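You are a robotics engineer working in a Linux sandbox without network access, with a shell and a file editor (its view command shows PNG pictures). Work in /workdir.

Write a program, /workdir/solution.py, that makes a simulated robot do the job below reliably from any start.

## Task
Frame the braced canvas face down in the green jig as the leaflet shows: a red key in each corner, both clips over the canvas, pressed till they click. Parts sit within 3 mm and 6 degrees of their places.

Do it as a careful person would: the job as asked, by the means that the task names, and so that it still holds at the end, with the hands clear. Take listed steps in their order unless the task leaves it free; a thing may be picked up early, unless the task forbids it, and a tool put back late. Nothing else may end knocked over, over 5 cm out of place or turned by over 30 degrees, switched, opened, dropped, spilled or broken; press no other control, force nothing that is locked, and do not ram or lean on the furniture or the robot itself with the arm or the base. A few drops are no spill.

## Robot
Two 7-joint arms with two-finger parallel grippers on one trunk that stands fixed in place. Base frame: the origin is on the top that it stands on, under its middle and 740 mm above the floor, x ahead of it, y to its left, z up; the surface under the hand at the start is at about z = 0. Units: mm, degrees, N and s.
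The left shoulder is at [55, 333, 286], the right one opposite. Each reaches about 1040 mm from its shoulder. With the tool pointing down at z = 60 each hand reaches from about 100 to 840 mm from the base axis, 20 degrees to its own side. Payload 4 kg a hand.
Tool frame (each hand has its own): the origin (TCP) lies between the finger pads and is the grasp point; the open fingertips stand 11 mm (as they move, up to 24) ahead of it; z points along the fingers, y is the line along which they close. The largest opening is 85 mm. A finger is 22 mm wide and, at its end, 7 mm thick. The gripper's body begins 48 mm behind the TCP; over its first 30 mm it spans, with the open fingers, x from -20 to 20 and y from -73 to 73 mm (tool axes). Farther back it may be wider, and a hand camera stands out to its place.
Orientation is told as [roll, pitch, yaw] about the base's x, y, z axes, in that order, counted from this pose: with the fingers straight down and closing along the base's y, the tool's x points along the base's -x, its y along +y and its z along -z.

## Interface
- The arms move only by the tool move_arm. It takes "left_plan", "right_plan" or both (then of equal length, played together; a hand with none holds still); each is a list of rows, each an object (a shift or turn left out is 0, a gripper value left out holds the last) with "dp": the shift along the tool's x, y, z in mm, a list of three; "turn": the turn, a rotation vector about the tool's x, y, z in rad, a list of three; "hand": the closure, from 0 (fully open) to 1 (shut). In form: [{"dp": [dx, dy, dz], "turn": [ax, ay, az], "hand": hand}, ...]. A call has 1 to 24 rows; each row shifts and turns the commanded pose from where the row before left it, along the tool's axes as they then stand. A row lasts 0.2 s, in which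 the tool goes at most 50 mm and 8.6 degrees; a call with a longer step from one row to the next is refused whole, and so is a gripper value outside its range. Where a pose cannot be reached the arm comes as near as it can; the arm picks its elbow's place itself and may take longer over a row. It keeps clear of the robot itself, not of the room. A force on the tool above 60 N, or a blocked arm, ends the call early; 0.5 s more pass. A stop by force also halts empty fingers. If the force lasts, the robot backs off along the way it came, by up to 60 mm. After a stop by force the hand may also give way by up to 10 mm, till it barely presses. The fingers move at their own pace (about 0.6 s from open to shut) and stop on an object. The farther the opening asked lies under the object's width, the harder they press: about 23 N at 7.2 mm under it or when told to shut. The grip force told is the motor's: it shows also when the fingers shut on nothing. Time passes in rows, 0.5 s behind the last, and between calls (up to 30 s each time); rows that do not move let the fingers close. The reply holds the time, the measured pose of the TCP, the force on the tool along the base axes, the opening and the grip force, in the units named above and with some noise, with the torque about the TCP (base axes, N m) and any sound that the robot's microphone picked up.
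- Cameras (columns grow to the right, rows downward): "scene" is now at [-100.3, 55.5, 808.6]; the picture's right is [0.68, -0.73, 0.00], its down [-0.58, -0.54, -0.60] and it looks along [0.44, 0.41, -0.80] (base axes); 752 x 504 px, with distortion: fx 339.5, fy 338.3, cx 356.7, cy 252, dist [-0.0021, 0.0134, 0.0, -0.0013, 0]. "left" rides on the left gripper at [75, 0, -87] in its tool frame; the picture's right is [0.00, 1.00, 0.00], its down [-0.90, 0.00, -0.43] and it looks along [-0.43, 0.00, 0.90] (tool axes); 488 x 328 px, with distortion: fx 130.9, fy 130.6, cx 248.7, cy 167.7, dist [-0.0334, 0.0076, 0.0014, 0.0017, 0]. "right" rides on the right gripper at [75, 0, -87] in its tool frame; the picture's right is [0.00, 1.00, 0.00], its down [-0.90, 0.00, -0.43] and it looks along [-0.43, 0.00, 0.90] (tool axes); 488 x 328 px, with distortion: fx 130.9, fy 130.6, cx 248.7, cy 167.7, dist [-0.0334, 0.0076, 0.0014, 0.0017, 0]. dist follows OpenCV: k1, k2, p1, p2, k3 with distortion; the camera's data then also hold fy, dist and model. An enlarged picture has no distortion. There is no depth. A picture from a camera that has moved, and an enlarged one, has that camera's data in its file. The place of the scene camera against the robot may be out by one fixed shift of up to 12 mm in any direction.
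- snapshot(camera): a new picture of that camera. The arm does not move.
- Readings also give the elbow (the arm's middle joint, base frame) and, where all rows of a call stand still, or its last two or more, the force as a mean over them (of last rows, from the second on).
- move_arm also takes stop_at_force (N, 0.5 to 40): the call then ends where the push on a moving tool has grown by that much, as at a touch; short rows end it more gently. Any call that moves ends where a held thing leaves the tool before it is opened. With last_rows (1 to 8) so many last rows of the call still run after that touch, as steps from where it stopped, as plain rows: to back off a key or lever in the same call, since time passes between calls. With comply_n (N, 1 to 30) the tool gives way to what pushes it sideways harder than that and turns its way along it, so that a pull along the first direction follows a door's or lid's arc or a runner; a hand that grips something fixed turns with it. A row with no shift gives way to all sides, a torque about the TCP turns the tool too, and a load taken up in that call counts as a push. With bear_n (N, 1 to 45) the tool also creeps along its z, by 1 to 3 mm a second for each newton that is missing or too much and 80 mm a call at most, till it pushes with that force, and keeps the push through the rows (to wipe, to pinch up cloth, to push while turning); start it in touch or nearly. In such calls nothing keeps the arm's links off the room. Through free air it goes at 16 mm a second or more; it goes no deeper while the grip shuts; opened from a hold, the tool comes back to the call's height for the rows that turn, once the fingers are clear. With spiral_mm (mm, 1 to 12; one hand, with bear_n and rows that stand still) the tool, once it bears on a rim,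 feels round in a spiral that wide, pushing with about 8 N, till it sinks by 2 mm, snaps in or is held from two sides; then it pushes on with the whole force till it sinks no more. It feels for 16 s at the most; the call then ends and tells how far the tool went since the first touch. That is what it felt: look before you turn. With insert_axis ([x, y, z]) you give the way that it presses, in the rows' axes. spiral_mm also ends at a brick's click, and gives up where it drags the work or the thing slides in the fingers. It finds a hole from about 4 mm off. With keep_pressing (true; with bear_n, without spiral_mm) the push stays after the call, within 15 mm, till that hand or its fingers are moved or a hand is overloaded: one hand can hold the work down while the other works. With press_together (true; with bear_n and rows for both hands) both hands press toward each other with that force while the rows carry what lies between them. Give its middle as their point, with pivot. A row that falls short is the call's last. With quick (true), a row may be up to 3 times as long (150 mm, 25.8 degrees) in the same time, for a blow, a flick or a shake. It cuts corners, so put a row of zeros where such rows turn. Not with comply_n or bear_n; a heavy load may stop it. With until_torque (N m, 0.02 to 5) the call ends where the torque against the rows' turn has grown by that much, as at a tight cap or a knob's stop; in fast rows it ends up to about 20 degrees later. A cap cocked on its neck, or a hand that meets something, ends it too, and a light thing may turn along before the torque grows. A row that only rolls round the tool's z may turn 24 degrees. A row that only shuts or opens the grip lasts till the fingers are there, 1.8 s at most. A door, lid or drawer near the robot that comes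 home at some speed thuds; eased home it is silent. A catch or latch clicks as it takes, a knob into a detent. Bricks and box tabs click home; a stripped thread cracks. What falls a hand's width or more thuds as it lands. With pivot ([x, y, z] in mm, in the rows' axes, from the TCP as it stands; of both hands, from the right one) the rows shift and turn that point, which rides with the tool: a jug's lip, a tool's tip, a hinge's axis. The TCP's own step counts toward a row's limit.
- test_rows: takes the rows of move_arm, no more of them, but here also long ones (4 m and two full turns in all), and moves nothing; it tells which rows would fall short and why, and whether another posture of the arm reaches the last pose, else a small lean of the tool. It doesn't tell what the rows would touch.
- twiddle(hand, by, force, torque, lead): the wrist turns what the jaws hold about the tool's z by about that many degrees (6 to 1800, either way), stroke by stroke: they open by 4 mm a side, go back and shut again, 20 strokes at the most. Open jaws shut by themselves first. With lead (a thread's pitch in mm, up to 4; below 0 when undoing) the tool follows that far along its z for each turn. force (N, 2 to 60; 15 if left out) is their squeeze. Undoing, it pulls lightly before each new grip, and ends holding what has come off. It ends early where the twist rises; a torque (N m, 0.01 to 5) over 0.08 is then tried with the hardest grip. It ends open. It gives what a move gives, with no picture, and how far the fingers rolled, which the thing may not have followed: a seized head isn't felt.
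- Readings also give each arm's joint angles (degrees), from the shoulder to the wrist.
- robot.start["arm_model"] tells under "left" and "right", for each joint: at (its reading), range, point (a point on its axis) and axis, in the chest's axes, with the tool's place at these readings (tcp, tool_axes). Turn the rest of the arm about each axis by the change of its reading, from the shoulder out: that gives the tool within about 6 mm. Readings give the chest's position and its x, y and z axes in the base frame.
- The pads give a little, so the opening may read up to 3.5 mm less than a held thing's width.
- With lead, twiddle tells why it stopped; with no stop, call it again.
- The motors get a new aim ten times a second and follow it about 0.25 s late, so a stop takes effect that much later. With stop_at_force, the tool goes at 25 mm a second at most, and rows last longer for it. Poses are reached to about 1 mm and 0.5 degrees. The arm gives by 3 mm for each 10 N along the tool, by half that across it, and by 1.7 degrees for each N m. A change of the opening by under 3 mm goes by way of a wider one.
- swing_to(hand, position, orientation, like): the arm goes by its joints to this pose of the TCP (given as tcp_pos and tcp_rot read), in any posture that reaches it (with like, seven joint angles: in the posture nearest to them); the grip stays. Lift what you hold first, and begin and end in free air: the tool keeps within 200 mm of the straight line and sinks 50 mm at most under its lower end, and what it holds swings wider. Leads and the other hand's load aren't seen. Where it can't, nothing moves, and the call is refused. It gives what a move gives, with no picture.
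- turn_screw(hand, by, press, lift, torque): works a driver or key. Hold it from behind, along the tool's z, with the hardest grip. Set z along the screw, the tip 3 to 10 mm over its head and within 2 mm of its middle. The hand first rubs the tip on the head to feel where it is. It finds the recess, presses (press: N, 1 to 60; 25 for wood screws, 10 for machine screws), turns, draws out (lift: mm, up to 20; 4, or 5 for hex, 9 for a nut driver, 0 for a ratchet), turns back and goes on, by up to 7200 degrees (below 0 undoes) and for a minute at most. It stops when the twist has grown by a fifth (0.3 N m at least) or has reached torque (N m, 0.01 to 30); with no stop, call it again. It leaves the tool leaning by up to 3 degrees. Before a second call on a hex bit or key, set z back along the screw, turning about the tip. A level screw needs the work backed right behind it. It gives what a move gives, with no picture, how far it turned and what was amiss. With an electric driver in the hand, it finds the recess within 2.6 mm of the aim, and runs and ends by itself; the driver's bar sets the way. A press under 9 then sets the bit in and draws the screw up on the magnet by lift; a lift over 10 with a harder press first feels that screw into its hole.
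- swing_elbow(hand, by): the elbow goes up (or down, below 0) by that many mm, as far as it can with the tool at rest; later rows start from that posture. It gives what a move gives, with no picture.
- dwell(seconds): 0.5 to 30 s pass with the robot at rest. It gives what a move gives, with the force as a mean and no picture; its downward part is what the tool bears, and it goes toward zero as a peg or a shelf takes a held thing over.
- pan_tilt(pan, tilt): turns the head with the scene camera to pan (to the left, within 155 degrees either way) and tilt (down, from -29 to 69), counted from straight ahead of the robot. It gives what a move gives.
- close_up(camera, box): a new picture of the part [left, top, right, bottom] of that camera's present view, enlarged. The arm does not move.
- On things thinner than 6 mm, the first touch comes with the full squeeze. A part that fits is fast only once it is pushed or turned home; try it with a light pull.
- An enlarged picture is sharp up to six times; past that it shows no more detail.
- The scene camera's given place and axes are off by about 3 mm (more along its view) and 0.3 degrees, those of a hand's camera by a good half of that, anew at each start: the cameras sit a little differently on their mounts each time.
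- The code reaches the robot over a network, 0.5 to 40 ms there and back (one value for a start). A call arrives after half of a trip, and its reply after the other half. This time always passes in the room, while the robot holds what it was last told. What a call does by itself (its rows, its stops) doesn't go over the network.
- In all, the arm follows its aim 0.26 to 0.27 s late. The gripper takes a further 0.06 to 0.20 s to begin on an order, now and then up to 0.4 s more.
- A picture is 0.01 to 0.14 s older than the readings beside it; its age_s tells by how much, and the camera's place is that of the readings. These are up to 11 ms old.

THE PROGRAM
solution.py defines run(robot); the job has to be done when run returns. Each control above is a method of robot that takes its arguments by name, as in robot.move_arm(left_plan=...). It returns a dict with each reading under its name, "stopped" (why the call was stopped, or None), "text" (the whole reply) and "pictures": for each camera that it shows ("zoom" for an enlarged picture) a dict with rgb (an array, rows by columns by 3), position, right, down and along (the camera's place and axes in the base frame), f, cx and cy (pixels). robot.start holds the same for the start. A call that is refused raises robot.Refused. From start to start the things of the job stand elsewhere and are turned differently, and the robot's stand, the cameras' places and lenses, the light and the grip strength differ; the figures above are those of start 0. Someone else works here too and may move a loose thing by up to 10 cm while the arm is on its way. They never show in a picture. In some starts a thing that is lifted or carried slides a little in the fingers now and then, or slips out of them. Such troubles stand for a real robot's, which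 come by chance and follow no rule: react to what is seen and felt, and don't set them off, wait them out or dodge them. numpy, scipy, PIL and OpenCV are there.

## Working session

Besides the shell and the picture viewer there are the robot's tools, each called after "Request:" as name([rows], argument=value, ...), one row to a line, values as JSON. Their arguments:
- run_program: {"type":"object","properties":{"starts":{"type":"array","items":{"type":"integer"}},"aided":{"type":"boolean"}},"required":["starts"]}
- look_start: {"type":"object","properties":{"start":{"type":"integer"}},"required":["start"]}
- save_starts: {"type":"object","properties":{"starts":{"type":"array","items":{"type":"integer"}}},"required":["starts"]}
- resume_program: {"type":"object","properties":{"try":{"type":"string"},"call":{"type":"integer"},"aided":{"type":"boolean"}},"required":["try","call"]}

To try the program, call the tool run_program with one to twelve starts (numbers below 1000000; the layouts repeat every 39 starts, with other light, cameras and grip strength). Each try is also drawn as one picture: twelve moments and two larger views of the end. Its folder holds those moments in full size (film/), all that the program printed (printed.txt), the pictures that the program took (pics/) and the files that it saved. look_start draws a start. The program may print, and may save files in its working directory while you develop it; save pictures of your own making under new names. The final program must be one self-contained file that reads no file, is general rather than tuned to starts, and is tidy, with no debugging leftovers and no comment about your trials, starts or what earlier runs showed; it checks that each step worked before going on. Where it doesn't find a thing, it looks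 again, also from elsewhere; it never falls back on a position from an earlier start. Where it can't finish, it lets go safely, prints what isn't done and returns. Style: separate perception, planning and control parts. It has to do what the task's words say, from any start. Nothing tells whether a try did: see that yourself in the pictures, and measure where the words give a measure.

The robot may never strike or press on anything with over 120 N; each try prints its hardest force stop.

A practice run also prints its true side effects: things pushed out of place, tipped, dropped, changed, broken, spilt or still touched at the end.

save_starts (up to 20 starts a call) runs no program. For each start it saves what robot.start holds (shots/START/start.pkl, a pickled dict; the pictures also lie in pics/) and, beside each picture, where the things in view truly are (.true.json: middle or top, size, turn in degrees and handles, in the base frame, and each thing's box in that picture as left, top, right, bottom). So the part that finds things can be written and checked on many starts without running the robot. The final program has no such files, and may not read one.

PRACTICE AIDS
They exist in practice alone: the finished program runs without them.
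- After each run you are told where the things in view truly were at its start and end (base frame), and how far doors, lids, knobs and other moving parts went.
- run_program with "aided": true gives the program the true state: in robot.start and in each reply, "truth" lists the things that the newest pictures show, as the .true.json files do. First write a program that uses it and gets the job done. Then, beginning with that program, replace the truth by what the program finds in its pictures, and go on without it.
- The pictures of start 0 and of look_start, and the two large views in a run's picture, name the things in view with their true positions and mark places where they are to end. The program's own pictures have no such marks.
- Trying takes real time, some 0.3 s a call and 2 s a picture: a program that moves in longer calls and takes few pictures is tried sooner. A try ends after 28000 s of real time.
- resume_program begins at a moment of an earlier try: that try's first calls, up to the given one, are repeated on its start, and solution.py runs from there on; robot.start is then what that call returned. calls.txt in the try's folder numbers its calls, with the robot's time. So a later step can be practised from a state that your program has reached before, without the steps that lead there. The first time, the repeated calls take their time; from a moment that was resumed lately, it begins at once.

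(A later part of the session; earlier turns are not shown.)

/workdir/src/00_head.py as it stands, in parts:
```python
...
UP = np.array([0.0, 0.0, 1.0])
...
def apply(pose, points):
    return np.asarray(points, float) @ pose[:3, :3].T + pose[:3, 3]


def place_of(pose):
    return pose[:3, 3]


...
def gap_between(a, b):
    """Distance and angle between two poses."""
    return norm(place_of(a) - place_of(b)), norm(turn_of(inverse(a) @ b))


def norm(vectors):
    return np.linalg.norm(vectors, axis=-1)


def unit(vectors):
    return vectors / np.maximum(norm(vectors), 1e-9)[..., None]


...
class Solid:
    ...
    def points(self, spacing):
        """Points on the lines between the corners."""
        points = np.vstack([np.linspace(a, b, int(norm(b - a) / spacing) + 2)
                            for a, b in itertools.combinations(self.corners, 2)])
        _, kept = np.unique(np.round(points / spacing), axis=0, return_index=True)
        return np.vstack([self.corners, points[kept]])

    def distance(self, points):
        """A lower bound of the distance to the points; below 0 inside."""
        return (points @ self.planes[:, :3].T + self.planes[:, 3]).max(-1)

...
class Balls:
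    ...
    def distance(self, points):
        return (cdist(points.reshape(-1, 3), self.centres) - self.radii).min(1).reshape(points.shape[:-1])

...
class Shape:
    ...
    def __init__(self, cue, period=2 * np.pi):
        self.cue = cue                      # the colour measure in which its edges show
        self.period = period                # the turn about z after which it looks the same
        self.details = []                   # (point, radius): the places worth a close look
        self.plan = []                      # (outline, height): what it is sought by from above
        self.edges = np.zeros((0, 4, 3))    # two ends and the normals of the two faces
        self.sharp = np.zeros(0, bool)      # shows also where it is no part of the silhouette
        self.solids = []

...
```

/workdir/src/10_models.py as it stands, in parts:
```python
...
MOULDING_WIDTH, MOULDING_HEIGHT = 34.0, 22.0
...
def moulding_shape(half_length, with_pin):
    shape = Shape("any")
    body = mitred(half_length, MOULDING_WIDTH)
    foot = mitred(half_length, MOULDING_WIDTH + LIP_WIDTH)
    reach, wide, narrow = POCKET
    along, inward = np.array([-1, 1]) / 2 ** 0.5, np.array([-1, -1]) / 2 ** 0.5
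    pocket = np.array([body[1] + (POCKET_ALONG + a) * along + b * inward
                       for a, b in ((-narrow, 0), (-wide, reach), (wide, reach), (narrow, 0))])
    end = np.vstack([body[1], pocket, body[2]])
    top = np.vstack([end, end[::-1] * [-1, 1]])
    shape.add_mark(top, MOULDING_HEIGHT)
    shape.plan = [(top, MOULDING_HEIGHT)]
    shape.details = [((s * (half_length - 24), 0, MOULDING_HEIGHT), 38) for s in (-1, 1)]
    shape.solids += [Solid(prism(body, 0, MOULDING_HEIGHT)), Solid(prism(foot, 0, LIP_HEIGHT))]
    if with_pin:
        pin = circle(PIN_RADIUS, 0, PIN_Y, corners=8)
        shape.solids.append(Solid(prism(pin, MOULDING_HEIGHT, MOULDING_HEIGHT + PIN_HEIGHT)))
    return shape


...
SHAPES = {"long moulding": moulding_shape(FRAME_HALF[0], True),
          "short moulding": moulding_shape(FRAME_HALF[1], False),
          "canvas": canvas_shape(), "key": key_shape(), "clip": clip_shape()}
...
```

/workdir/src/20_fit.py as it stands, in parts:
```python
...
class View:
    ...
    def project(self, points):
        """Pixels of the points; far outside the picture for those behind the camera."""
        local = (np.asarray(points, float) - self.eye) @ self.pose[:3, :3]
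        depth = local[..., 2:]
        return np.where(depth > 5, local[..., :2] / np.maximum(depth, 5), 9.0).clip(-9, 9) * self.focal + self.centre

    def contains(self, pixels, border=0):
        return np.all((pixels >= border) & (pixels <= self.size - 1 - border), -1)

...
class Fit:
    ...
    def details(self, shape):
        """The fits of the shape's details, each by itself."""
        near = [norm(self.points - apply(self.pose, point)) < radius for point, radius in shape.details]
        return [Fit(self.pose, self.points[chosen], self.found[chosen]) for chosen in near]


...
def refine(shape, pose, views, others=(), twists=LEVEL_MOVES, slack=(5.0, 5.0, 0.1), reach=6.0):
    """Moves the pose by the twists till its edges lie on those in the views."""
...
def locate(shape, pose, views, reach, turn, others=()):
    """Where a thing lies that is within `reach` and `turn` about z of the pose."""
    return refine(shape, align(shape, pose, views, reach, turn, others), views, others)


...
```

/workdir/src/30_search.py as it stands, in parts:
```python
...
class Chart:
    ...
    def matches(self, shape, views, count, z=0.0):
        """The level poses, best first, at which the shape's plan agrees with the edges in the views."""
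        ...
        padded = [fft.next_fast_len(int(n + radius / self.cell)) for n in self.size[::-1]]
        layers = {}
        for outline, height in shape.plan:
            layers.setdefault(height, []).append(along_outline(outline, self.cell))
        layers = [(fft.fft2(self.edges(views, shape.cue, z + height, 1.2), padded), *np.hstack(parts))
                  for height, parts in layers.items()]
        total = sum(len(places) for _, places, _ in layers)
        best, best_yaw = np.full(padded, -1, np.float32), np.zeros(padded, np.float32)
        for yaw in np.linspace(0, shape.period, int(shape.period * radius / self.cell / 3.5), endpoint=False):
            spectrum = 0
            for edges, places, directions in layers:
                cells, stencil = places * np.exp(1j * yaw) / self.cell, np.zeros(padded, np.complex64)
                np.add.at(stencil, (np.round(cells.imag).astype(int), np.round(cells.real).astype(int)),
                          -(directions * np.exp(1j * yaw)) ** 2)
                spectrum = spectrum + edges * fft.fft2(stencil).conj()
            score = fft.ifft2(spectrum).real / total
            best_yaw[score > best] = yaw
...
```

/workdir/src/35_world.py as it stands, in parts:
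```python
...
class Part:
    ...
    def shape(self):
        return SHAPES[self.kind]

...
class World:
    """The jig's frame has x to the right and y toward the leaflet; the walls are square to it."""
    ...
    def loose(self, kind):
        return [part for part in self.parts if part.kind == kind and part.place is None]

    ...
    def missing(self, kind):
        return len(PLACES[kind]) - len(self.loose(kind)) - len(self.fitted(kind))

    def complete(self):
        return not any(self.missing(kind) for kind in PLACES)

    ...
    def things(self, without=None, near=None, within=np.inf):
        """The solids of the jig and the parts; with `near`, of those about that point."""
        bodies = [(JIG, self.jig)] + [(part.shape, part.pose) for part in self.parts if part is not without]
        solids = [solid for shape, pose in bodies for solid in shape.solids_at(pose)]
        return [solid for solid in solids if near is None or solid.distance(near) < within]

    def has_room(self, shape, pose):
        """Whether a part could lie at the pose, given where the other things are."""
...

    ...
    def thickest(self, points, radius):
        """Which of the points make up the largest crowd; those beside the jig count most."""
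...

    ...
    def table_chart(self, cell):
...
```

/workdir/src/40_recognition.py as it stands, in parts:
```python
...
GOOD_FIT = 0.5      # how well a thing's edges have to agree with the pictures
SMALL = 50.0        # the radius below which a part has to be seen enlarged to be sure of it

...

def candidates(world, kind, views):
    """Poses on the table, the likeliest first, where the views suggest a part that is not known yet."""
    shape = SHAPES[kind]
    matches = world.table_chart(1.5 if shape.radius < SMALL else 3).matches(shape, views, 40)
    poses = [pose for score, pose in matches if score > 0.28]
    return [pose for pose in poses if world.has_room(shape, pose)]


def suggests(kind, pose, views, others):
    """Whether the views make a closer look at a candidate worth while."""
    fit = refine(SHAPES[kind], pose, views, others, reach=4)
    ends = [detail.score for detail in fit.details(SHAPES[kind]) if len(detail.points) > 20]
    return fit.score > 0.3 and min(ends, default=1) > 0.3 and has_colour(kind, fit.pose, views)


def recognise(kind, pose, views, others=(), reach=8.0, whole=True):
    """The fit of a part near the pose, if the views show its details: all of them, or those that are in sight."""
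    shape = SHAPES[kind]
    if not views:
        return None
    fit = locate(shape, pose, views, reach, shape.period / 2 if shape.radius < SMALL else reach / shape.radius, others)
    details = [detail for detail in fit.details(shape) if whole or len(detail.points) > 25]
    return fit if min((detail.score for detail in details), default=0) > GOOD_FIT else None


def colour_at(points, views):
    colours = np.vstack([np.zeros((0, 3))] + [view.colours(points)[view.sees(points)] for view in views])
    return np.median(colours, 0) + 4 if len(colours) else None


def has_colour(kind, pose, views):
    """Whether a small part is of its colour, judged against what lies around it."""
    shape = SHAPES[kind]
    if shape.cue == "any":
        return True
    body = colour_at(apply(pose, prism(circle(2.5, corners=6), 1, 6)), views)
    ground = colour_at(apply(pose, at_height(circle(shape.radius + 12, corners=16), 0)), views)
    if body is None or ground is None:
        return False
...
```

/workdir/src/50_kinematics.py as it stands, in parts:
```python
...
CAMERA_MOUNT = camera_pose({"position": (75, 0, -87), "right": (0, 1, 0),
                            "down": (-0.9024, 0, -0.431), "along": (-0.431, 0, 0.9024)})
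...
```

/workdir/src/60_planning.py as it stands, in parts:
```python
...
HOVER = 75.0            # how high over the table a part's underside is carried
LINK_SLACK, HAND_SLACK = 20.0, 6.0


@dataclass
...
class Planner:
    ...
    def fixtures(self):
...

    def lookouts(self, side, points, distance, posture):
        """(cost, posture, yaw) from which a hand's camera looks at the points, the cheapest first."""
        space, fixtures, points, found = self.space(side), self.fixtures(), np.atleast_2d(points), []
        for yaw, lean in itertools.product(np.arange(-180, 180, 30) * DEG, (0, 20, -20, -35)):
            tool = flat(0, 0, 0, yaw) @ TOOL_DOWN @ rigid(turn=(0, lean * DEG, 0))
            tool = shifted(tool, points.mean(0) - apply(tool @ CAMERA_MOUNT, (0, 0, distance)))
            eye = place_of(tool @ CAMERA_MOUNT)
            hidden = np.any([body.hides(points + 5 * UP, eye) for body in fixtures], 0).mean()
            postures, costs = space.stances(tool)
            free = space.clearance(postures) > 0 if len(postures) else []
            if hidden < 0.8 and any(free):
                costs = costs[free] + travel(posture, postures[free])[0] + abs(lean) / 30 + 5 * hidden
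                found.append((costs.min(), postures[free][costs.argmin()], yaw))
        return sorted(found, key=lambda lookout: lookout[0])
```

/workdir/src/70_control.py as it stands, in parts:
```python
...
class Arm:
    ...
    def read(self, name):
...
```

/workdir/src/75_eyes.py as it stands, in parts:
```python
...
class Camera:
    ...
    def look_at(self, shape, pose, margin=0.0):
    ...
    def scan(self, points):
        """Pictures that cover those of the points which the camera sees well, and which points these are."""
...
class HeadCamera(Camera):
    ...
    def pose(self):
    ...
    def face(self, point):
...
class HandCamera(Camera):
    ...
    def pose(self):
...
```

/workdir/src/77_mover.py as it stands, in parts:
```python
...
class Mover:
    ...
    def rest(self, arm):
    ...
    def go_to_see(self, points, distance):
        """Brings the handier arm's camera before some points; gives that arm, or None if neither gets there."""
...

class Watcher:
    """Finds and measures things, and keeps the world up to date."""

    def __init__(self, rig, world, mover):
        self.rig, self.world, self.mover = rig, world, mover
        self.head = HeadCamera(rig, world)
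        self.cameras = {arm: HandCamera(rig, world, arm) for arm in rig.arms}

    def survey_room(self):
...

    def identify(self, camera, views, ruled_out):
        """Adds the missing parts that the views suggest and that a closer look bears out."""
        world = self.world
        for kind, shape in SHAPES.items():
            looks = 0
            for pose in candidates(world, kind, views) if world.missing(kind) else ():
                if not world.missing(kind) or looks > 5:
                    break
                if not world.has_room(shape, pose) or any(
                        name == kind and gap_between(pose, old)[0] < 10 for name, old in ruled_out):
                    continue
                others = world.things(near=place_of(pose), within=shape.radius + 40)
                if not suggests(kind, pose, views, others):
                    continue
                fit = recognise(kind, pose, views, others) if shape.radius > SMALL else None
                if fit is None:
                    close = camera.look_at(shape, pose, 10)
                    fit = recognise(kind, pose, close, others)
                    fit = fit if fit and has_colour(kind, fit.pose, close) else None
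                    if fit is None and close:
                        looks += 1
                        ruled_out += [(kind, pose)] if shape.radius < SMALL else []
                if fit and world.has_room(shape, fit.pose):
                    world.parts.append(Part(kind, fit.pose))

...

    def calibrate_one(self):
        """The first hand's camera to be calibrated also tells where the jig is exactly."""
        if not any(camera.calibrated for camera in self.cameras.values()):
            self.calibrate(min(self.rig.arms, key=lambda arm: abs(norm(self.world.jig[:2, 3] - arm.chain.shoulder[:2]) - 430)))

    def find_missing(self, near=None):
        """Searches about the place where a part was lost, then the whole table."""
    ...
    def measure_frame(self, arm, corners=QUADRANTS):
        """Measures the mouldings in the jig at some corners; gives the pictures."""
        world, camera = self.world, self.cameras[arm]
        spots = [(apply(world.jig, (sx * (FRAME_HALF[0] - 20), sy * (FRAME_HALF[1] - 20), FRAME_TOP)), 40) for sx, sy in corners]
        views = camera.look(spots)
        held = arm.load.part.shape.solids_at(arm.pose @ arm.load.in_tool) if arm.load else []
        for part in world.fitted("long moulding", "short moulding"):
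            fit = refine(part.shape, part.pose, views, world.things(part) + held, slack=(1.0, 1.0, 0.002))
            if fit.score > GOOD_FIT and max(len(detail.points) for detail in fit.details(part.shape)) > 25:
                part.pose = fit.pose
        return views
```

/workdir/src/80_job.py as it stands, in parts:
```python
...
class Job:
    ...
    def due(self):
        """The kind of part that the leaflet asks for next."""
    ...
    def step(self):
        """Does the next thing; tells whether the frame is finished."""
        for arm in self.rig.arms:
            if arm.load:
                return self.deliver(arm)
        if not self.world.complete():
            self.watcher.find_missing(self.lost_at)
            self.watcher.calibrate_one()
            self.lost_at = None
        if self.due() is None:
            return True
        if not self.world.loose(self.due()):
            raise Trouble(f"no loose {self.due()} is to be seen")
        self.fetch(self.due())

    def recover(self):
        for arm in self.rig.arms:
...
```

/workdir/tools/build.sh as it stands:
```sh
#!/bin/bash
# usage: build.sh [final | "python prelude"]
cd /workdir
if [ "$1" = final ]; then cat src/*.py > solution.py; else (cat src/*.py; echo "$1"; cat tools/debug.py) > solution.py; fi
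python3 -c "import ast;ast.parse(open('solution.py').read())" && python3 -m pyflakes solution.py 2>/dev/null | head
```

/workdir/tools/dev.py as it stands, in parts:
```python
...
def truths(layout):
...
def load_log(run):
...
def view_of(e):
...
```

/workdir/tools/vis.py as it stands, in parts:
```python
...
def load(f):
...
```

View /workdir/view/a.png

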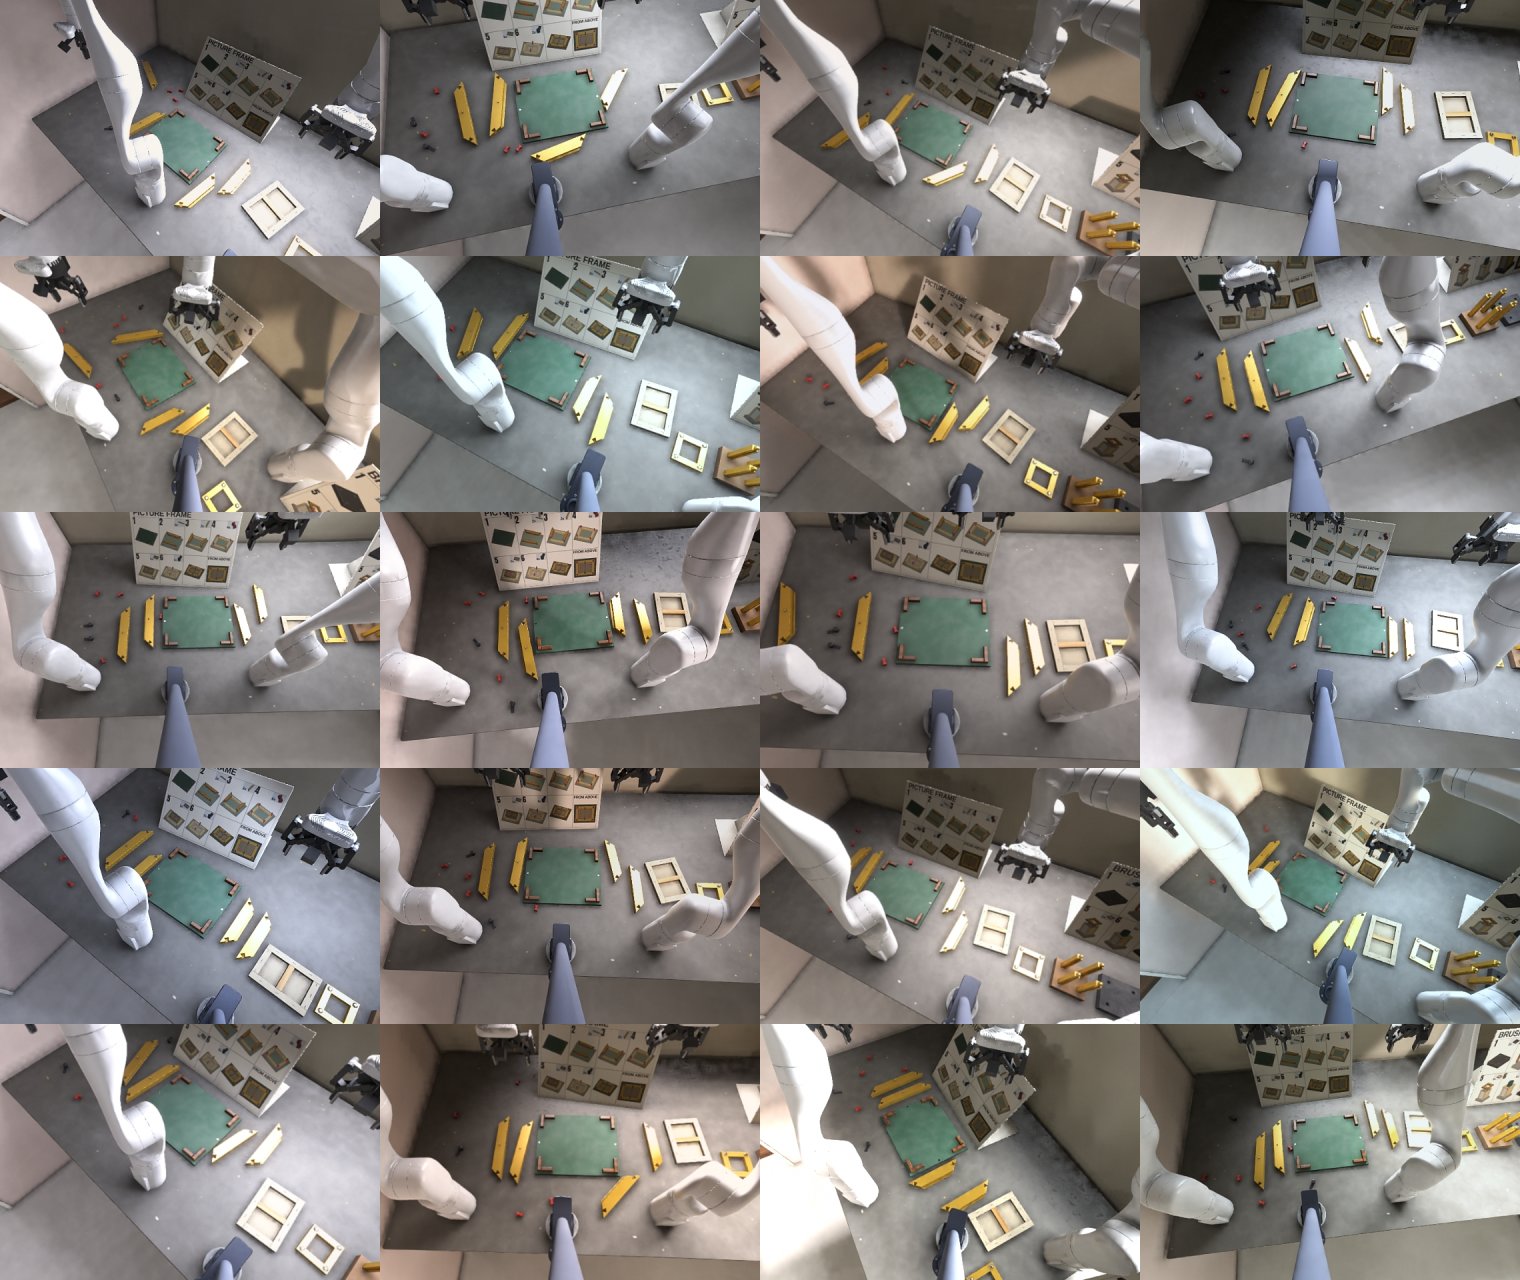

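```bash
cd /workdir && python3 - <<'E'
import re
def sub(f,a,b):
    s=open(f).read(); assert a in s,(f,a); open(f,'w').write(s.replace(a,b))
sub('src/00_head.py',"""        self.details = []                   # (point, radius): the places worth a close look
""","""        self.details = []                   # (point, radius): the places worth a close look
        self.telling = 1.0                  # the share of that radius within which its edges tell it from others
""")
sub('src/10_models.py',"""    shape.details = [((s * (half_length - 24), 0, MOULDING_HEIGHT), 38) for s in (-1, 1)]
""","""    shape.details = [((s * (half_length - 20), 0, MOULDING_HEIGHT), 38) for s in (-1, 1)]
    shape.telling = 0.44
""")
sub('src/20_fit.py',"apply(self.pose, point)) < radius for point","apply(self.pose, point)) < shape.telling * radius for point")
sub('src/30_search.py',"int(shape.period * radius / self.cell / 3.5)","int(shape.period * radius / self.cell / 2.5)")
E
cat > /tmp/t14.py <<'E'
exec(open('/workdir/tools/dev.py').read())
for st in (39,42,45,47,49,50,56,58):
    d=load_log('016_start%d'%st); L=d['log']
    vs=[view_of(e) for e in L]
    head=[v for v,e in zip(vs,L) if e['cam']=='scene' and e['f'][0]>500]
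    w=World(); w.jig=L[5]['jig']; w.leaflet=L[5]['leaflet']; w.left,w.back,w.front=-600,440,-375
    n0=[i for i,e in enumerate(L) if e['cam']!='scene']; n0=n0[0] if n0 else len(L)
    head=[v for v,e in zip(vs[3:n0],L[3:n0]) if 500<e['f'][0]<1500]
    tr=truths(st%39)
    print(st,len(head))
    for kind in ('long moulding','short moulding'):
        t=time.time(); c=candidates(w,kind,head); t=time.time()-t
        out=[]
        for P in c[:12]:
            sh=SHAPES[kind]; f=locate(sh,P,head,16,16/sh.radius)
            dd=min([norm(f.pose[:2,3]-Q[:2,3]) for k,Q in tr if k==kind]+[999])
            out.append('%s%.2f[%s]'%('*' if dd<16 else '',f.score,' '.join('%.2f/%d'%(x.score,len(x.points)) for x in f.details(sh))))
        print('  ',kind[:5],'%.1fs'%t,len(c),' '.join(out))
E
timeout 550 python3 /tmp/t14.py
```

```text
39 10
   long  1.1s 30 *0.69[0.50/4 0.37/38] 0.61[0.02/12 0.29/42] *0.69[0.49/4 0.37/38] 0.48[-0.00/18 0.12/42] *0.69[0.46/3 0.37/38] 0.53[-0.03/31 0.00/0] 0.45[-0.01/20 0.09/42] 0.51[0.01/44 0.56/42] 0.52[0.00/52 0.59/40] 0.53[0.66/41 -0.00/51] 0.51[0.01/44 0.56/42] 0.61[0.64/57 0.00/30]
   short 0.6s 29 0.60[-0.02/20 0.37/38] *0.75[0.65/41 0.56/42] *0.76[0.63/57 0.58/40] 0.60[-0.02/20 0.37/38] 0.56[0.50/4 -0.03/30] 0.58[-0.01/20 0.31/42] *0.75[0.65/41 0.56/42] *0.76[0.63/57 0.58/40] *0.75[0.65/41 0.56/42] 0.60[-0.02/20 0.37/38] 0.56[0.50/4 -0.03/30] *0.76[0.63/57 0.58/40]
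42 7
   long  1.0s 34 *0.79[0.72/31 0.54/30] *0.82[0.74/32 0.50/30] *0.79[0.72/31 0.55/30] *0.79[0.72/31 0.54/30] *0.82[0.74/32 0.49/30] *0.82[0.74/32 0.50/30] *0.60[0.14/31 0.13/27] 0.62[0.27/32 0.12/30] 0.62[0.13/32 0.07/30] 0.64[0.13/32 0.13/28] 0.65[-0.00/24 0.71/32] 0.57[0.61/30 -0.01/42]
   short 0.6s 32 *0.82[0.44/30 0.71/32] *0.75[0.43/15 0.69/31] 0.74[0.74/32 -0.02/30] 0.71[0.73/31 -0.01/30] 0.71[-0.02/32 0.68/30] 0.68[-0.01/30 0.68/30] 0.63[0.14/32 -0.02/30] 0.60[0.14/31 -0.00/30] *0.82[0.44/30 0.71/32] 0.74[0.74/32 -0.02/30] *0.82[0.43/30 0.71/32] 0.71[-0.02/32 0.68/30]
45 9
   long  1.2s 31 0.63[-0.01/33 0.57/53] 0.60[0.68/23 -0.00/36] 0.52[0.68/21 0.00/38] 0.61[0.01/20 0.52/42] 0.54[0.02/33 0.07/53] 0.51[0.01/20 0.08/30] 0.52[0.68/21 0.00/38] 0.63[-0.01/33 0.57/53] 0.60[0.68/23 -0.00/36] 0.61[0.01/20 0.52/42] 0.41[0.13/21 0.00/47] 0.51[-0.00/33 0.11/52]
   short 0.8s 31 *0.79[0.48/23 0.57/53] *0.77[0.55/21 0.52/42] *0.78[0.55/21 0.52/42] *0.79[0.49/23 0.57/53] *0.78[0.55/21 0.52/42] *0.79[0.48/23 0.57/53] 0.59[0.07/21 0.18/35] 0.61[0.16/28 0.11/52] 0.46[-0.03/34 0.00/20] 0.61[0.06/22 0.16/53] 0.54[-0.00/21 0.09/30] 0.51[0.02/33 -0.03/59]
47 7
   long  1.0s 34 *0.84[0.72/32 0.65/20] *0.85[0.68/20 0.68/23] *0.84[0.72/32 0.65/20] *0.85[0.68/20 0.68/23] *0.84[0.72/32 0.65/20] *0.85[0.68/20 0.68/23] 0.62[0.13/32 0.13/20] 0.66[0.14/20 0.12/29] *0.65[0.10/28 0.11/20] *0.65[0.15/31 0.13/18] 0.53[0.01/20 -0.03/26] 0.77[-0.00/10 0.72/32]
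   short 0.7s 34 *0.89[0.54/10 0.72/31] 0.75[0.72/32 -0.02/20] *0.85[0.65/32 0.69/31] 0.68[-0.03/30 0.67/20] 0.72[0.70/20 -0.00/30] 0.62[0.15/31 -0.02/20] 0.70[-0.01/30 0.69/23] 0.60[-0.01/31 0.12/29] 0.72[0.69/20 -0.00/30] *0.85[0.65/32 0.69/31] *0.89[0.53/10 0.72/31] *0.85[0.65/32 0.69/31]
49 8
   long  1.1s 31 *0.84[0.71/31 0.67/23] *0.84[0.71/31 0.67/23] *0.84[0.71/31 0.66/22] *0.62[0.20/31 0.12/29] 0.64[0.14/30 0.10/20] 0.51[-0.02/37 0.75/30] 0.54[0.54/42 0.01/30] 0.57[-0.01/30 0.00/20] 0.64[-0.02/33 0.72/30] 0.65[0.61/31 0.00/30] 0.53[-0.02/30 -0.02/31] 0.54[0.54/42 0.01/30]
   short 0.7s 33 *0.75[0.54/42 0.74/30] *0.88[0.61/31 0.71/30] 0.71[0.71/31 0.00/30] 0.69[-0.01/30 0.67/23] 0.61[0.14/30 -0.01/30] 0.71[0.71/31 0.00/30] 0.63[-0.03/30 -0.01/30] *0.88[0.61/31 0.71/30] *0.75[0.54/42 0.74/30] *0.75[0.54/42 0.74/30] *0.88[0.61/31 0.71/30] 0.71[0.71/31 0.00/30]
50 6
   long  1.0s 33 *0.87[0.57/10 0.70/30] *0.83[0.71/30 0.60/18] *0.87[0.57/10 0.70/30] *0.83[0.71/30 0.60/18] *0.87[0.57/10 0.70/30] *0.83[0.71/30 0.60/18] 0.66[0.57/32 -0.01/20] 0.62[0.00/24 0.66/20] *0.64[0.14/30 0.09/11] 0.60[0.17/30 0.11/20] 0.47[0.04/30 0.02/10] *0.67[-0.03/17 0.19/30]
   short 0.5s 35 *0.84[0.57/32 0.66/20] *0.80[0.57/32 0.68/20] 0.73[0.72/30 -0.00/20] 0.69[0.57/10 -0.01/30] 0.64[-0.01/30 0.60/18] 0.77[-0.03/20 0.70/30] 0.58[-0.02/30 0.11/20] 0.65[-0.03/20 0.16/30] 0.46[0.02/17 -0.01/30] 0.61[-0.04/20 0.04/32] *0.84[0.57/32 0.66/20] 0.77[-0.03/20 0.70/30]
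56 8
   long  1.0s 33 *0.82[0.71/32 0.67/30] *0.83[0.72/32 0.67/30] *0.82[0.71/32 0.67/30] *0.82[0.71/32 0.67/30] *0.83[0.72/32 0.67/30] *0.83[0.72/32 0.67/30] 0.62[0.14/32 0.12/29] *0.62[0.21/30 0.14/30] 0.61[0.13/32 0.12/28] 0.51[-0.01/30 -0.06/32] *0.64[0.21/28 0.13/30] 0.51[-0.01/30 -0.06/32]
   short 0.6s 33 *0.88[0.63/20 0.73/42] 0.72[0.73/32 -0.02/30] 0.70[-0.02/32 0.68/30] 0.70[-0.02/32 0.68/30] 0.72[0.73/32 -0.02/30] 0.71[0.72/32 -0.01/30] 0.67[-0.02/31 0.68/30] 0.52[-0.03/30 0.05/32] 0.53[-0.02/30 0.06/32] 0.59[0.14/32 -0.01/30] *0.72[0.56/10 0.62/29] 0.52[-0.03/30 0.05/32]
58 7
   long  0.8s 36 *0.78[0.42/21 0.61/10] *0.78[0.70/21 0.45/10] *0.78[0.42/21 0.61/10] *0.78[0.43/21 0.61/10] *0.78[0.69/21 0.46/10] *0.78[0.70/21 0.45/10] 0.59[-0.05/10 0.02/22] 0.58[-0.00/10 0.00/21] 0.56[-0.01/10 0.00/21] *0.62[0.11/21 0.12/10] 0.49[-0.02/10 0.02/22] 0.61[0.09/22 0.13/10]
   short 0.5s 37 *0.82[0.69/41 0.52/32] 0.76[0.70/21 -0.01/10] *0.84[0.42/24 0.72/32] 0.64[-0.03/20 0.61/10] 0.66[0.70/21 -0.01/20] 0.58[0.11/21 -0.02/10] 0.65[-0.01/20 0.61/10] 0.60[-0.05/10 0.01/21] 0.56[-0.01/21 0.09/16] 0.61[-0.02/10 -0.01/21] 0.55[-0.03/20 0.02/10] 0.60[-0.05/10 0.01/21]
```

```bash
cd /workdir && cat > /tmp/ed.py <<'E'
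def sub(f,a,b):
    f='/workdir/'+f
    s=open(f).read(); assert s.count(a)==1,(f,s.count(a),a); open(f,'w').write(s.replace(a,b))
def between(f,a,b,new):
    f='/workdir/'+f
    s=open(f).read(); i=s.index(a); j=s.index(b,i+1) if b else len(s); open(f,'w').write(s[:i]+new+s[j:])
E
python3 - <<'E'
exec(open('/tmp/ed.py').read())
sub('src/40_recognition.py',"""SMALL = 50.0 ""","""FAIR_FIT = 0.34     # and how well those of each of its details
SMALL = 50.0 """)
between('src/40_recognition.py','def candidates(','def colour_at(','''def candidates(world, kind, views):
    """Poses on the table, the likeliest first, where the views suggest a part that is not known yet."""
    shape = SHAPES[kind]
    cell, most = (1.5, 40) if shape.radius < SMALL else (3, 10)
    poses = [pose for score, pose in world.table_chart(cell).matches(shape, views, 40) if score > 0.28]
    return [pose for pose in poses if world.has_room(shape, pose)][:most]


def fit_near(kind, pose, views, others, reach):
    shape = SHAPES[kind]
    return locate(shape, pose, views, reach, shape.period / 2 if shape.radius < SMALL else reach / shape.radius, others)


def detail_scores(kind, fit):
    """The scores of those of a part's details that were in sight."""
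    return [detail.score for detail in fit.details(SHAPES[kind]) if len(detail.points) > 12]


def suggested(kind, pose, views, others):
    """The fit of a candidate, if the views make a closer look at it worth while."""
    if SHAPES[kind].radius < SMALL:
        fit = refine(SHAPES[kind], pose, views, others, reach=4)
        return fit if fit.score > 0.3 and has_colour(kind, fit.pose, views) else None
    fit = fit_near(kind, pose, views, others, 16)
    return fit if fit.score > 0.45 and min(detail_scores(kind, fit), default=1) > 0.25 else None


def recognise(kind, pose, views, others=(), reach=8.0, whole=True):
    """The fit of a part near the pose, if the views show its details: all of them, or those that are in sight."""
    if not views:
        return None
    fit = fit_near(kind, pose, views, others, reach)
    scores = detail_scores(kind, fit)
    enough = len(scores) >= (min(len(SHAPES[kind].details), 3) if whole else 1)
    return fit if enough and fit.score > GOOD_FIT and min(scores) > FAIR_FIT else None


''')
between('src/77_mover.py','    def identify(','    def calibrate_one(','''    def search(self, points, by_head=True):
        """Looks over these points of the table, from the head and then from the hands, till no part is missing."""
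        world = self.world
        search = Search(world, points[np.all([body.distance(points + 5 * UP) > 5
                                              for body in self.mover.planner.fixtures()], 0)])
        if by_head:
            self.head.face(search.unseen[world.thickest(search.unseen, 500)].mean(0))
            if search.sweep(self.head):
                return True
            for arm in self.rig.arms:
                self.mover.rest(arm)
            outside = search.unseen
            for _ in range(3):
                if search.sweep(self.head):
                    return True
                outlook = self.head.outlook()
                outside = outside[~outlook.contains(outlook.project(outside), 4)]
                if len(outside) < 6:
                    break
                self.head.face(outside[world.thickest(outside, 500)].mean(0))
        self.calibrate_one()
        for spot in itertools.islice(search.spots(), 8 if by_head else 16):
            arm = self.mover.go_to_see(spot, 320)
            if arm and search.sweep(self.cameras[arm]):
                return True
        return False

''')
sub('src/77_mover.py','class Watcher:','''class Search:
    """One search of the table for the missing parts."""

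    def __init__(self, world, points):
        self.world, self.points = world, points
        self.unseen = points
        self.views = []
        self.doubts = []        # (kind, pose) that a look from elsewhere has to settle
        self.settled = []

    def sweep(self, camera):
        """Looks at what the camera can see of the rest; tells whether all parts are known now."""
        views, seen = camera.scan(self.unseen)
        self.unseen = self.unseen[~seen]
        self.views += views
        for kind in SHAPES if views else ():
            looks = 0
            for pose in candidates(self.world, kind, self.views) if self.world.missing(kind) else ():
                if self.world.missing(kind) and looks < 6:
                    looks += self.identify(camera, kind, pose)
        return self.world.complete()

    def identify(self, camera, kind, pose):
        """Adds a candidate to the world if a closer look bears it out; tells whether that look was in vain."""
        def among(known):
            return any(name == kind and gap_between(pose, old)[0] < 12 for name, old in known)

        shape = SHAPES[kind]
        others = self.world.things(near=place_of(pose), within=shape.radius + 40)
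        first = self.world.has_room(shape, pose) and not among(self.settled) and suggested(kind, pose, self.views, others)
        if not first:
            return False
        pose, close = first.pose, []
        fit = recognise(kind, pose, self.views, others) if shape.radius > SMALL else None
        if fit is None and not (camera.name == "scene" and among(self.doubts)):
            close = camera.look_at(shape, pose, 10)
            fit = recognise(kind, pose, close, others)
            fit = fit if fit and has_colour(kind, fit.pose, close) else None
        if fit and self.world.has_room(shape, fit.pose):
            self.world.parts.append(Part(kind, fit.pose))
            return False
        if close and shape.radius < SMALL and (camera.name != "scene" or not suggested(kind, pose, close, others)):
            self.settled.append((kind, pose))
        elif not among(self.doubts) and (close or shape.radius > SMALL):
            self.doubts.append((kind, pose))
        return bool(close)

    def spots(self):
        """Crowds of points for a hand's camera to look at: what is in doubt and what is unseen, in turn."""
        for turn in itertools.count():
            self.doubts = [(kind, pose) for kind, pose in self.doubts
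                           if self.world.missing(kind) and self.world.has_room(SHAPES[kind], pose)]
            if self.doubts and (turn % 2 == 0 or len(self.unseen) < 3):
                kind, pose = self.doubts.pop(0)
                details = apply(pose, [point for point, _ in SHAPES[kind].details])
                self.unseen = np.vstack([self.unseen, self.points[cdist(self.points, details).min(1) < 60]])
                yield details
            elif len(self.unseen) < 3:
                return
            else:
                crowd = self.unseen[self.world.thickest(self.unseen, 130)]
                yield crowd
                left = cdist(self.unseen, crowd).min(1) == 0
                if left.sum() > 0.8 * len(crowd):
                    self.unseen = self.unseen[~left]


class Watcher:''')
sub('src/60_planning.py',"apply(tool @ CAMERA_MOUNT, (0, 0, distance)))","apply(tool @ CAMERA_MOUNT, distance * SIGHT_LINE))")
sub('src/60_planning.py',"LINK_SLACK, HAND_SLACK = 20.0, 6.0\n","LINK_SLACK, HAND_SLACK = 20.0, 6.0\nSIGHT_LINE = unit(np.array([0, -0.2, 1]))      # in a hand camera's axes: clear of the fingers\n")
sub('src/77_mover.py',"max(len(detail.points) for detail in fit.details(part.shape)) > 25","detail_scores(part.kind, fit)")
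sub('src/80_job.py',"""        if not self.world.complete():
            self.watcher.find_missing(self.lost_at)
            self.watcher.calibrate_one()
            self.lost_at = None
        if self.due() is None:
            return True
""","""        if self.due() is None:
            return True
        if self.lost_at is not None or not self.world.loose(self.due()):
            self.watcher.find_missing(self.lost_at)
            self.watcher.calibrate_one()
            self.lost_at = None
""")
E
tools/build.sh ""; tail -3 tools/debug.py | head -1; python3 -c "
import pickle
JJ=pickle.load(open('tools/jigs.pkl','rb'))
print({k:(round(JJ[k][0,3]),round(JJ[k][1,3])) for k in range(20)})"
```

```text
    except Exception: _p(traceback.format_exc()[-900:].join(['Trace ','']))
{0: (301, 403), 1: (289, -91), 2: (293, 297), 3: (291, 2), 4: (352, 221), 5: (305, 299), 6: (248, 353), 7: (296, -105), 8: (297, -95), 9: (290, -98), 10: (288, -7), 11: (287, -105), 12: (293, 292), 13: (294, -3), 14: (296, 394), 15: (302, 304), 16: (290, 393), 17: (304, -57), 18: (342, 213), 19: (295, -97)}
```

Request:
run_program(starts=[3,13,5,17])

```text
start 3: the program ran to its end; ended at 1077 s after 513 calls; force stops 0; side effects: frame key0 is still touched; picture: runs/017_start3/film.png
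truly, at the start (base frame, mm): long frame moulding middle [302.0, 198.0, 15.0], turned -14.0 degrees; butterfly key middle [266.0, 489.0, 8.0], turned 46.0 degrees; short frame moulding middle [380.0, -176.0, 11.0], turned -178.0 degrees; long frame moulding middle [300.0, 283.0, 15.0], turned 0.0 degrees; butterfly key middle [135.0, 87.0, 8.0], turned 164.0 degrees; short frame moulding middle [321.0, -249.0, 11.0], turned -174.0 degrees; butterfly key middle [297.0, 408.0, 8.0], turned 65.0 degrees; braced canvas middle [326.0, -420.0, 8.0], turned 9.0 degrees; canvas clip middle [135.0, 341.0, 8.0], turned -154.0 degrees; canvas clip middle [377.0, 434.0, 8.0], turned 20.0 degrees; picture frame leaflet middle [605.0, -46.0, 133.0], turned -88.0 degrees
truly, at the end (base frame, mm): long frame moulding middle [217.0, 0.0, 27.0], turned -90.0 degrees; butterfly key middle [368.0, 473.0, 590.0], turned 115.0 degrees; short frame moulding middle [295.0, -103.0, 23.0], turned 0.0 degrees; long frame moulding middle [374.0, 1.0, 27.0], turned 90.0 degrees; butterfly key middle [378.0, 108.0, 26.0], turned 135.0 degrees; short frame moulding middle [296.0, 104.0, 23.0], turned 180.0 degrees; butterfly key middle [214.0, 108.0, 26.0], turned 45.0 degrees; braced canvas middle [326.0, -420.0, 8.0], turned 9.0 degrees; canvas clip middle [135.0, 341.0, 8.0], turned -154.0 degrees; canvas clip middle [377.0, 434.0, 8.0], turned 20.0 degrees
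[ 143| 59] FOUND 10 right 640.0
Setback: a short moulding is not where it was seen
[ 389|178] FOUND 10 right 640.0
Setback: a key is not in its place
Setback: the left arm finds no free way
[ 694|302] FOUND 9 right 640.0
Setback: a key is not in its place
Setback: the right arm finds no free way
[ 959|412] FOUND 9 right 640.0
Setback: a key did not go into its place
Setback: a key did not go into its place
Setback: a key did not go into its place
Setback: a key did not go into its place
Setback: a key did not go into its place
Setback: a key did not go into its place
Setback: a key did not go into its place
Setback: a key did not go into its place
Setback: a key did not go into its place
Setback: a key did not go into its place
Setback: a key did not go into its place
Setback: a key did not go into its place
Setback: a key did not go into its place
Setback: a key did not go into its place
Setback: a key did not go into its place
[1077|513] END real 1410 cpu 347 pics 192

start 13: the program ran to its end; ended at 1048 s after 576 calls; force stops 0; side effects: frame key0 is still touched; picture: runs/017_start13/film.png
truly, at the start (base frame, mm): long frame moulding middle [338.0, 181.0, 15.0], turned -4.0 degrees; butterfly key middle [153.0, 95.0, 8.0], turned -7.0 degrees; short frame moulding middle [365.0, -204.0, 11.0], turned -170.0 degrees; butterfly key middle [319.0, 474.0, 8.0], turned -76.0 degrees; long frame moulding middle [303.0, 305.0, 15.0], turned 1.0 degrees; butterfly key middle [202.0, 357.0, 8.0], turned 160.0 degrees; short frame moulding middle [245.0, -286.0, 11.0], turned -178.0 degrees; butterfly key middle [276.0, 372.0, 8.0], turned 146.0 degrees; braced canvas middle [287.0, -409.0, 8.0], turned -166.0 degrees; canvas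 clip middle [91.0, 251.0, 8.0], turned 119.0 degrees; canvas clip middle [377.0, 382.0, 8.0], turned 29.0 degrees; picture frame leaflet middle [609.0, 71.0, 133.0], turned -87.0 degrees
truly, at the end (base frame, mm): long frame moulding middle [373.0, -1.0, 27.0], turned 90.0 degrees; butterfly key middle [321.0, -109.0, 591.0], turned 40.0 degrees; short frame moulding middle [295.0, 103.0, 23.0], turned 180.0 degrees; butterfly key middle [377.0, -108.0, 26.0], turned -134.0 degrees; long frame moulding middle [216.0, -1.0, 27.0], turned -90.0 degrees; butterfly key middle [377.0, 106.0, 26.0], turned 136.0 degrees; short frame moulding middle [295.0, -105.0, 23.0], turned 0.0 degrees; butterfly key middle [213.0, 106.0, 26.0], turned 45.0 degrees; braced canvas middle [287.0, -409.0, 8.0], turned -166.0 degrees; canvas clip middle [91.0, 251.0, 8.0], turned 119.0 degrees; canvas clip middle [377.0, 382.0, 8.0], turned 29.0 degrees
[  34| 22] FOUND 11 right 618.5771536268717
Setback: a key is not in its place
Setback: the left arm finds no free way
Setback: the right arm finds no free way
[ 404|222] FOUND 10 right 618.5771536268717
Setback: a key is not in its place
Setback: the right arm finds no free way
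[ 593|322] FOUND 9 right 618.5771536268717
Setback: the fingers closed to 0 mm on a key
Setback: a key is not where it was seen
Setback: the right arm finds no free way
[ 773|409] FOUND 9 right 618.5771536268717
Setback: a key is not in its place
Setback: the right arm finds no free way
[ 962|504] FOUND 8 right 618.5771536268717
Setback: a key did not go into its place
Setback: a key did not go into its place
Setback: a key did not go into its place
Setback: a key did not go into its place
Setback: a key did not go into its place
Setback: a key did not go into its place
Setback: a key did not go into its place
Setback: a key did not go into its place
Setback: a key did not go into its place
Setback: a key did not go into its place
[1048|575] END real 1297 cpu 222 pics 224

start 5: the program ran to its end; ended at 692 s after 392 calls; force stops 0; side effects: frame key3 is still touched; picture: runs/017_start5/film.png
truly, at the start (base frame, mm): long frame moulding middle [365.0, 487.0, 15.0], turned 0.0 degrees; butterfly key middle [292.0, 707.0, 8.0], turned 10.0 degrees; short frame moulding middle [257.0, 107.0, 11.0], turned -1.0 degrees; butterfly key middle [310.0, 808.0, 8.0], turned -139.0 degrees; long frame moulding middle [306.0, 620.0, 15.0], turned -160.0 degrees; butterfly key middle [94.0, 604.0, 8.0], turned 168.0 degrees; short frame moulding middle [203.0, 19.0, 11.0], turned -174.0 degrees; butterfly key middle [140.0, 733.0, 8.0], turned 58.0 degrees; braced canvas middle [325.0, -121.0, 8.0], turned 6.0 degrees; canvas clip middle [76.0, 440.0, 8.0], turned -31.0 degrees; canvas clip middle [191.0, 749.0, 8.0], turned 159.0 degrees; picture frame leaflet middle [560.0, 218.0, 133.0], turned -87.0 degrees; square pot rim middle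 [230.0, -263.0, 9.0], turned -90.0 degrees
truly, at the end (base frame, mm): long frame moulding middle [374.0, 300.0, 27.0], turned 90.0 degrees; butterfly key middle [378.0, 408.0, 26.0], turned -46.0 degrees; short frame moulding middle [295.0, 196.0, 23.0], turned 0.0 degrees; butterfly key middle [310.0, 808.0, 8.0], turned -139.0 degrees; long frame moulding middle [217.0, 300.0, 27.0], turned -90.0 degrees; butterfly key middle [94.0, 604.0, 8.0], turned 168.0 degrees; short frame moulding middle [296.0, 404.0, 23.0], turned -180.0 degrees; butterfly key middle [419.0, 452.0, 171.0], turned -16.0 degrees; braced canvas middle [325.0, -121.0, 8.0], turned 6.0 degrees; canvas clip middle [76.0, 440.0, 8.0], turned -31.0 degrees; canvas clip middle [191.0, 749.0, 8.0], turned 159.0 degrees; picture frame leaflet middle [560.0, 218.0, 133.0], turned -87.0 degrees
Setback: the left arm finds no free way
[ 283|109] FOUND 11 right 623.7599279073211
Setback: a key is not in its place
[ 557|264] FOUND 10 right 623.7599279073211
Setback: a key did not go into its place
Setback: a key did not go into its place
Setback: a key did not go into its place
Setback: a key did not go into its place
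Setback: a key did not go into its place
Setback: a key did not go into its place
Setback: a key did not go into its place
Setback: a key did not go into its place
Setback: a key did not go into its place
Setback: a key did not go into its place
Setback: a key did not go into its place
Setback: a key did not go into its place
Setback: a key did not go into its place
Setback: a key did not go into its place
Setback: a key did not go into its place
Setback: a key did not go into its place
Setback: a key did not go into its place
Setback: a key did not go into its place
[ 692|389] Trace        ~~~~~~~^^
  File "solution.py", line 2038, in run
    self.mover.rest(arm)
    ~~~~~~~~~~~~~~~^^^^^
  File "solution.py", line 1789, in rest
    self.travel(arm, self.planner.rest(arm.side))
    ~~~~~~~~~~~^^^^^^^^^^^^^^^^^^^^^^^^^^^^^^^^^^
  File "solution.py", line 1782, in travel
    return arm.follow(route)
           ~~~~~~~~~~^^^^^^^
  File "solution.py", line 1601, in follow
    self.swing(posture)
    ~~~~~~~~~~^^^^^^^^^
  File "solution.py", line 1593, in swing
    reply = self.rig.call("swing_to", hand=self.side, position=place_of(pose).tolist(),
                          orientation=roll_pitch_yaw(pose), like=(posture / DEG).tolist())
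  File "solution.py", line 2241, in g
    r=f(*a,**k)
  File "solution.py", line 1543, in call
    raise Refusal(f"{control} was refused: {refusal}") from None
<run_path>.Refusal: swing_to was refused: it found no way there; nothing moved

[ 692|389] END real 853 cpu 207 pics 143

start 17: the program ran to its end; ended at 886 s after 483 calls; force stops 0; side effects: frame key3 is still touched; picture: runs/017_start17/film.png
truly, at the start (base frame, mm): long frame moulding middle [262.0, 155.0, 15.0], turned -8.0 degrees; butterfly key middle [574.0, 194.0, 8.0], turned -20.0 degrees; short frame moulding middle [115.0, -182.0, 11.0], turned -42.0 degrees; butterfly key middle [34.0, 136.0, 8.0], turned 81.0 degrees; long frame moulding middle [274.0, 230.0, 15.0], turned 0.0 degrees; butterfly key middle [79.0, 35.0, 8.0], turned 13.0 degrees; short frame moulding middle [291.0, -328.0, 11.0], turned -175.0 degrees; butterfly key middle [406.0, 419.0, 8.0], turned 4.0 degrees; braced canvas middle [321.0, -453.0, 8.0], turned 6.0 degrees; canvas clip middle [184.0, 437.0, 8.0], turned -112.0 degrees; canvas clip middle [253.0, 378.0, 8.0], turned 68.0 degrees; picture frame leaflet middle [576.0, -111.0, 133.0], turned -97.0 degrees
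truly, at the end (base frame, mm): long frame moulding middle [374.0, -50.0, 27.0], turned 90.0 degrees; butterfly key middle [377.0, 57.0, 26.0], turned -45.0 degrees; short frame moulding middle [295.0, -155.0, 23.0], turned 0.0 degrees; butterfly key middle [213.0, 57.0, 26.0], turned 46.0 degrees; long frame moulding middle [216.0, -51.0, 27.0], turned -90.0 degrees; butterfly key middle [79.0, 35.0, 8.0], turned 13.0 degrees; short frame moulding middle [295.0, 54.0, 23.0], turned 180.0 degrees; butterfly key middle [395.0, 388.0, 587.0], turned -80.0 degrees; braced canvas middle [321.0, -453.0, 8.0], turned 6.0 degrees; canvas clip middle [184.0, 437.0, 8.0], turned -112.0 degrees; canvas clip middle [253.0, 378.0, 8.0], turned 68.0 degrees
[  86| 50] FOUND 11 right 607.4056345324007
Setback: a key is not in its place
Setback: the right arm finds no free way
Setback: the right arm finds no free way
Setback: the right arm finds no free way
Setback: the right arm finds no free way
Setback: the right arm finds no free way
[ 571|295] FOUND 10 right 607.4056345324007
Setback: a key is not in its place
Setback: the right arm finds no free way
[ 791|399] FOUND 9 right 607.4056345324007
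Setback: a key did not go into its place
Setback: a key did not go into its place
Setback: a key did not go into its place
Setback: a key did not go into its place
Setback: a key did not go into its place
Setback: a key did not go into its place
Setback: a key did not go into its place
Setback: a key did not go into its place
Setback: a key did not go into its place
Setback: a key did not go into its place
Setback: a key did not go into its place
Setback: a key did not go into its place
[ 886|483] END real 1152 cpu 218 pics 187
```

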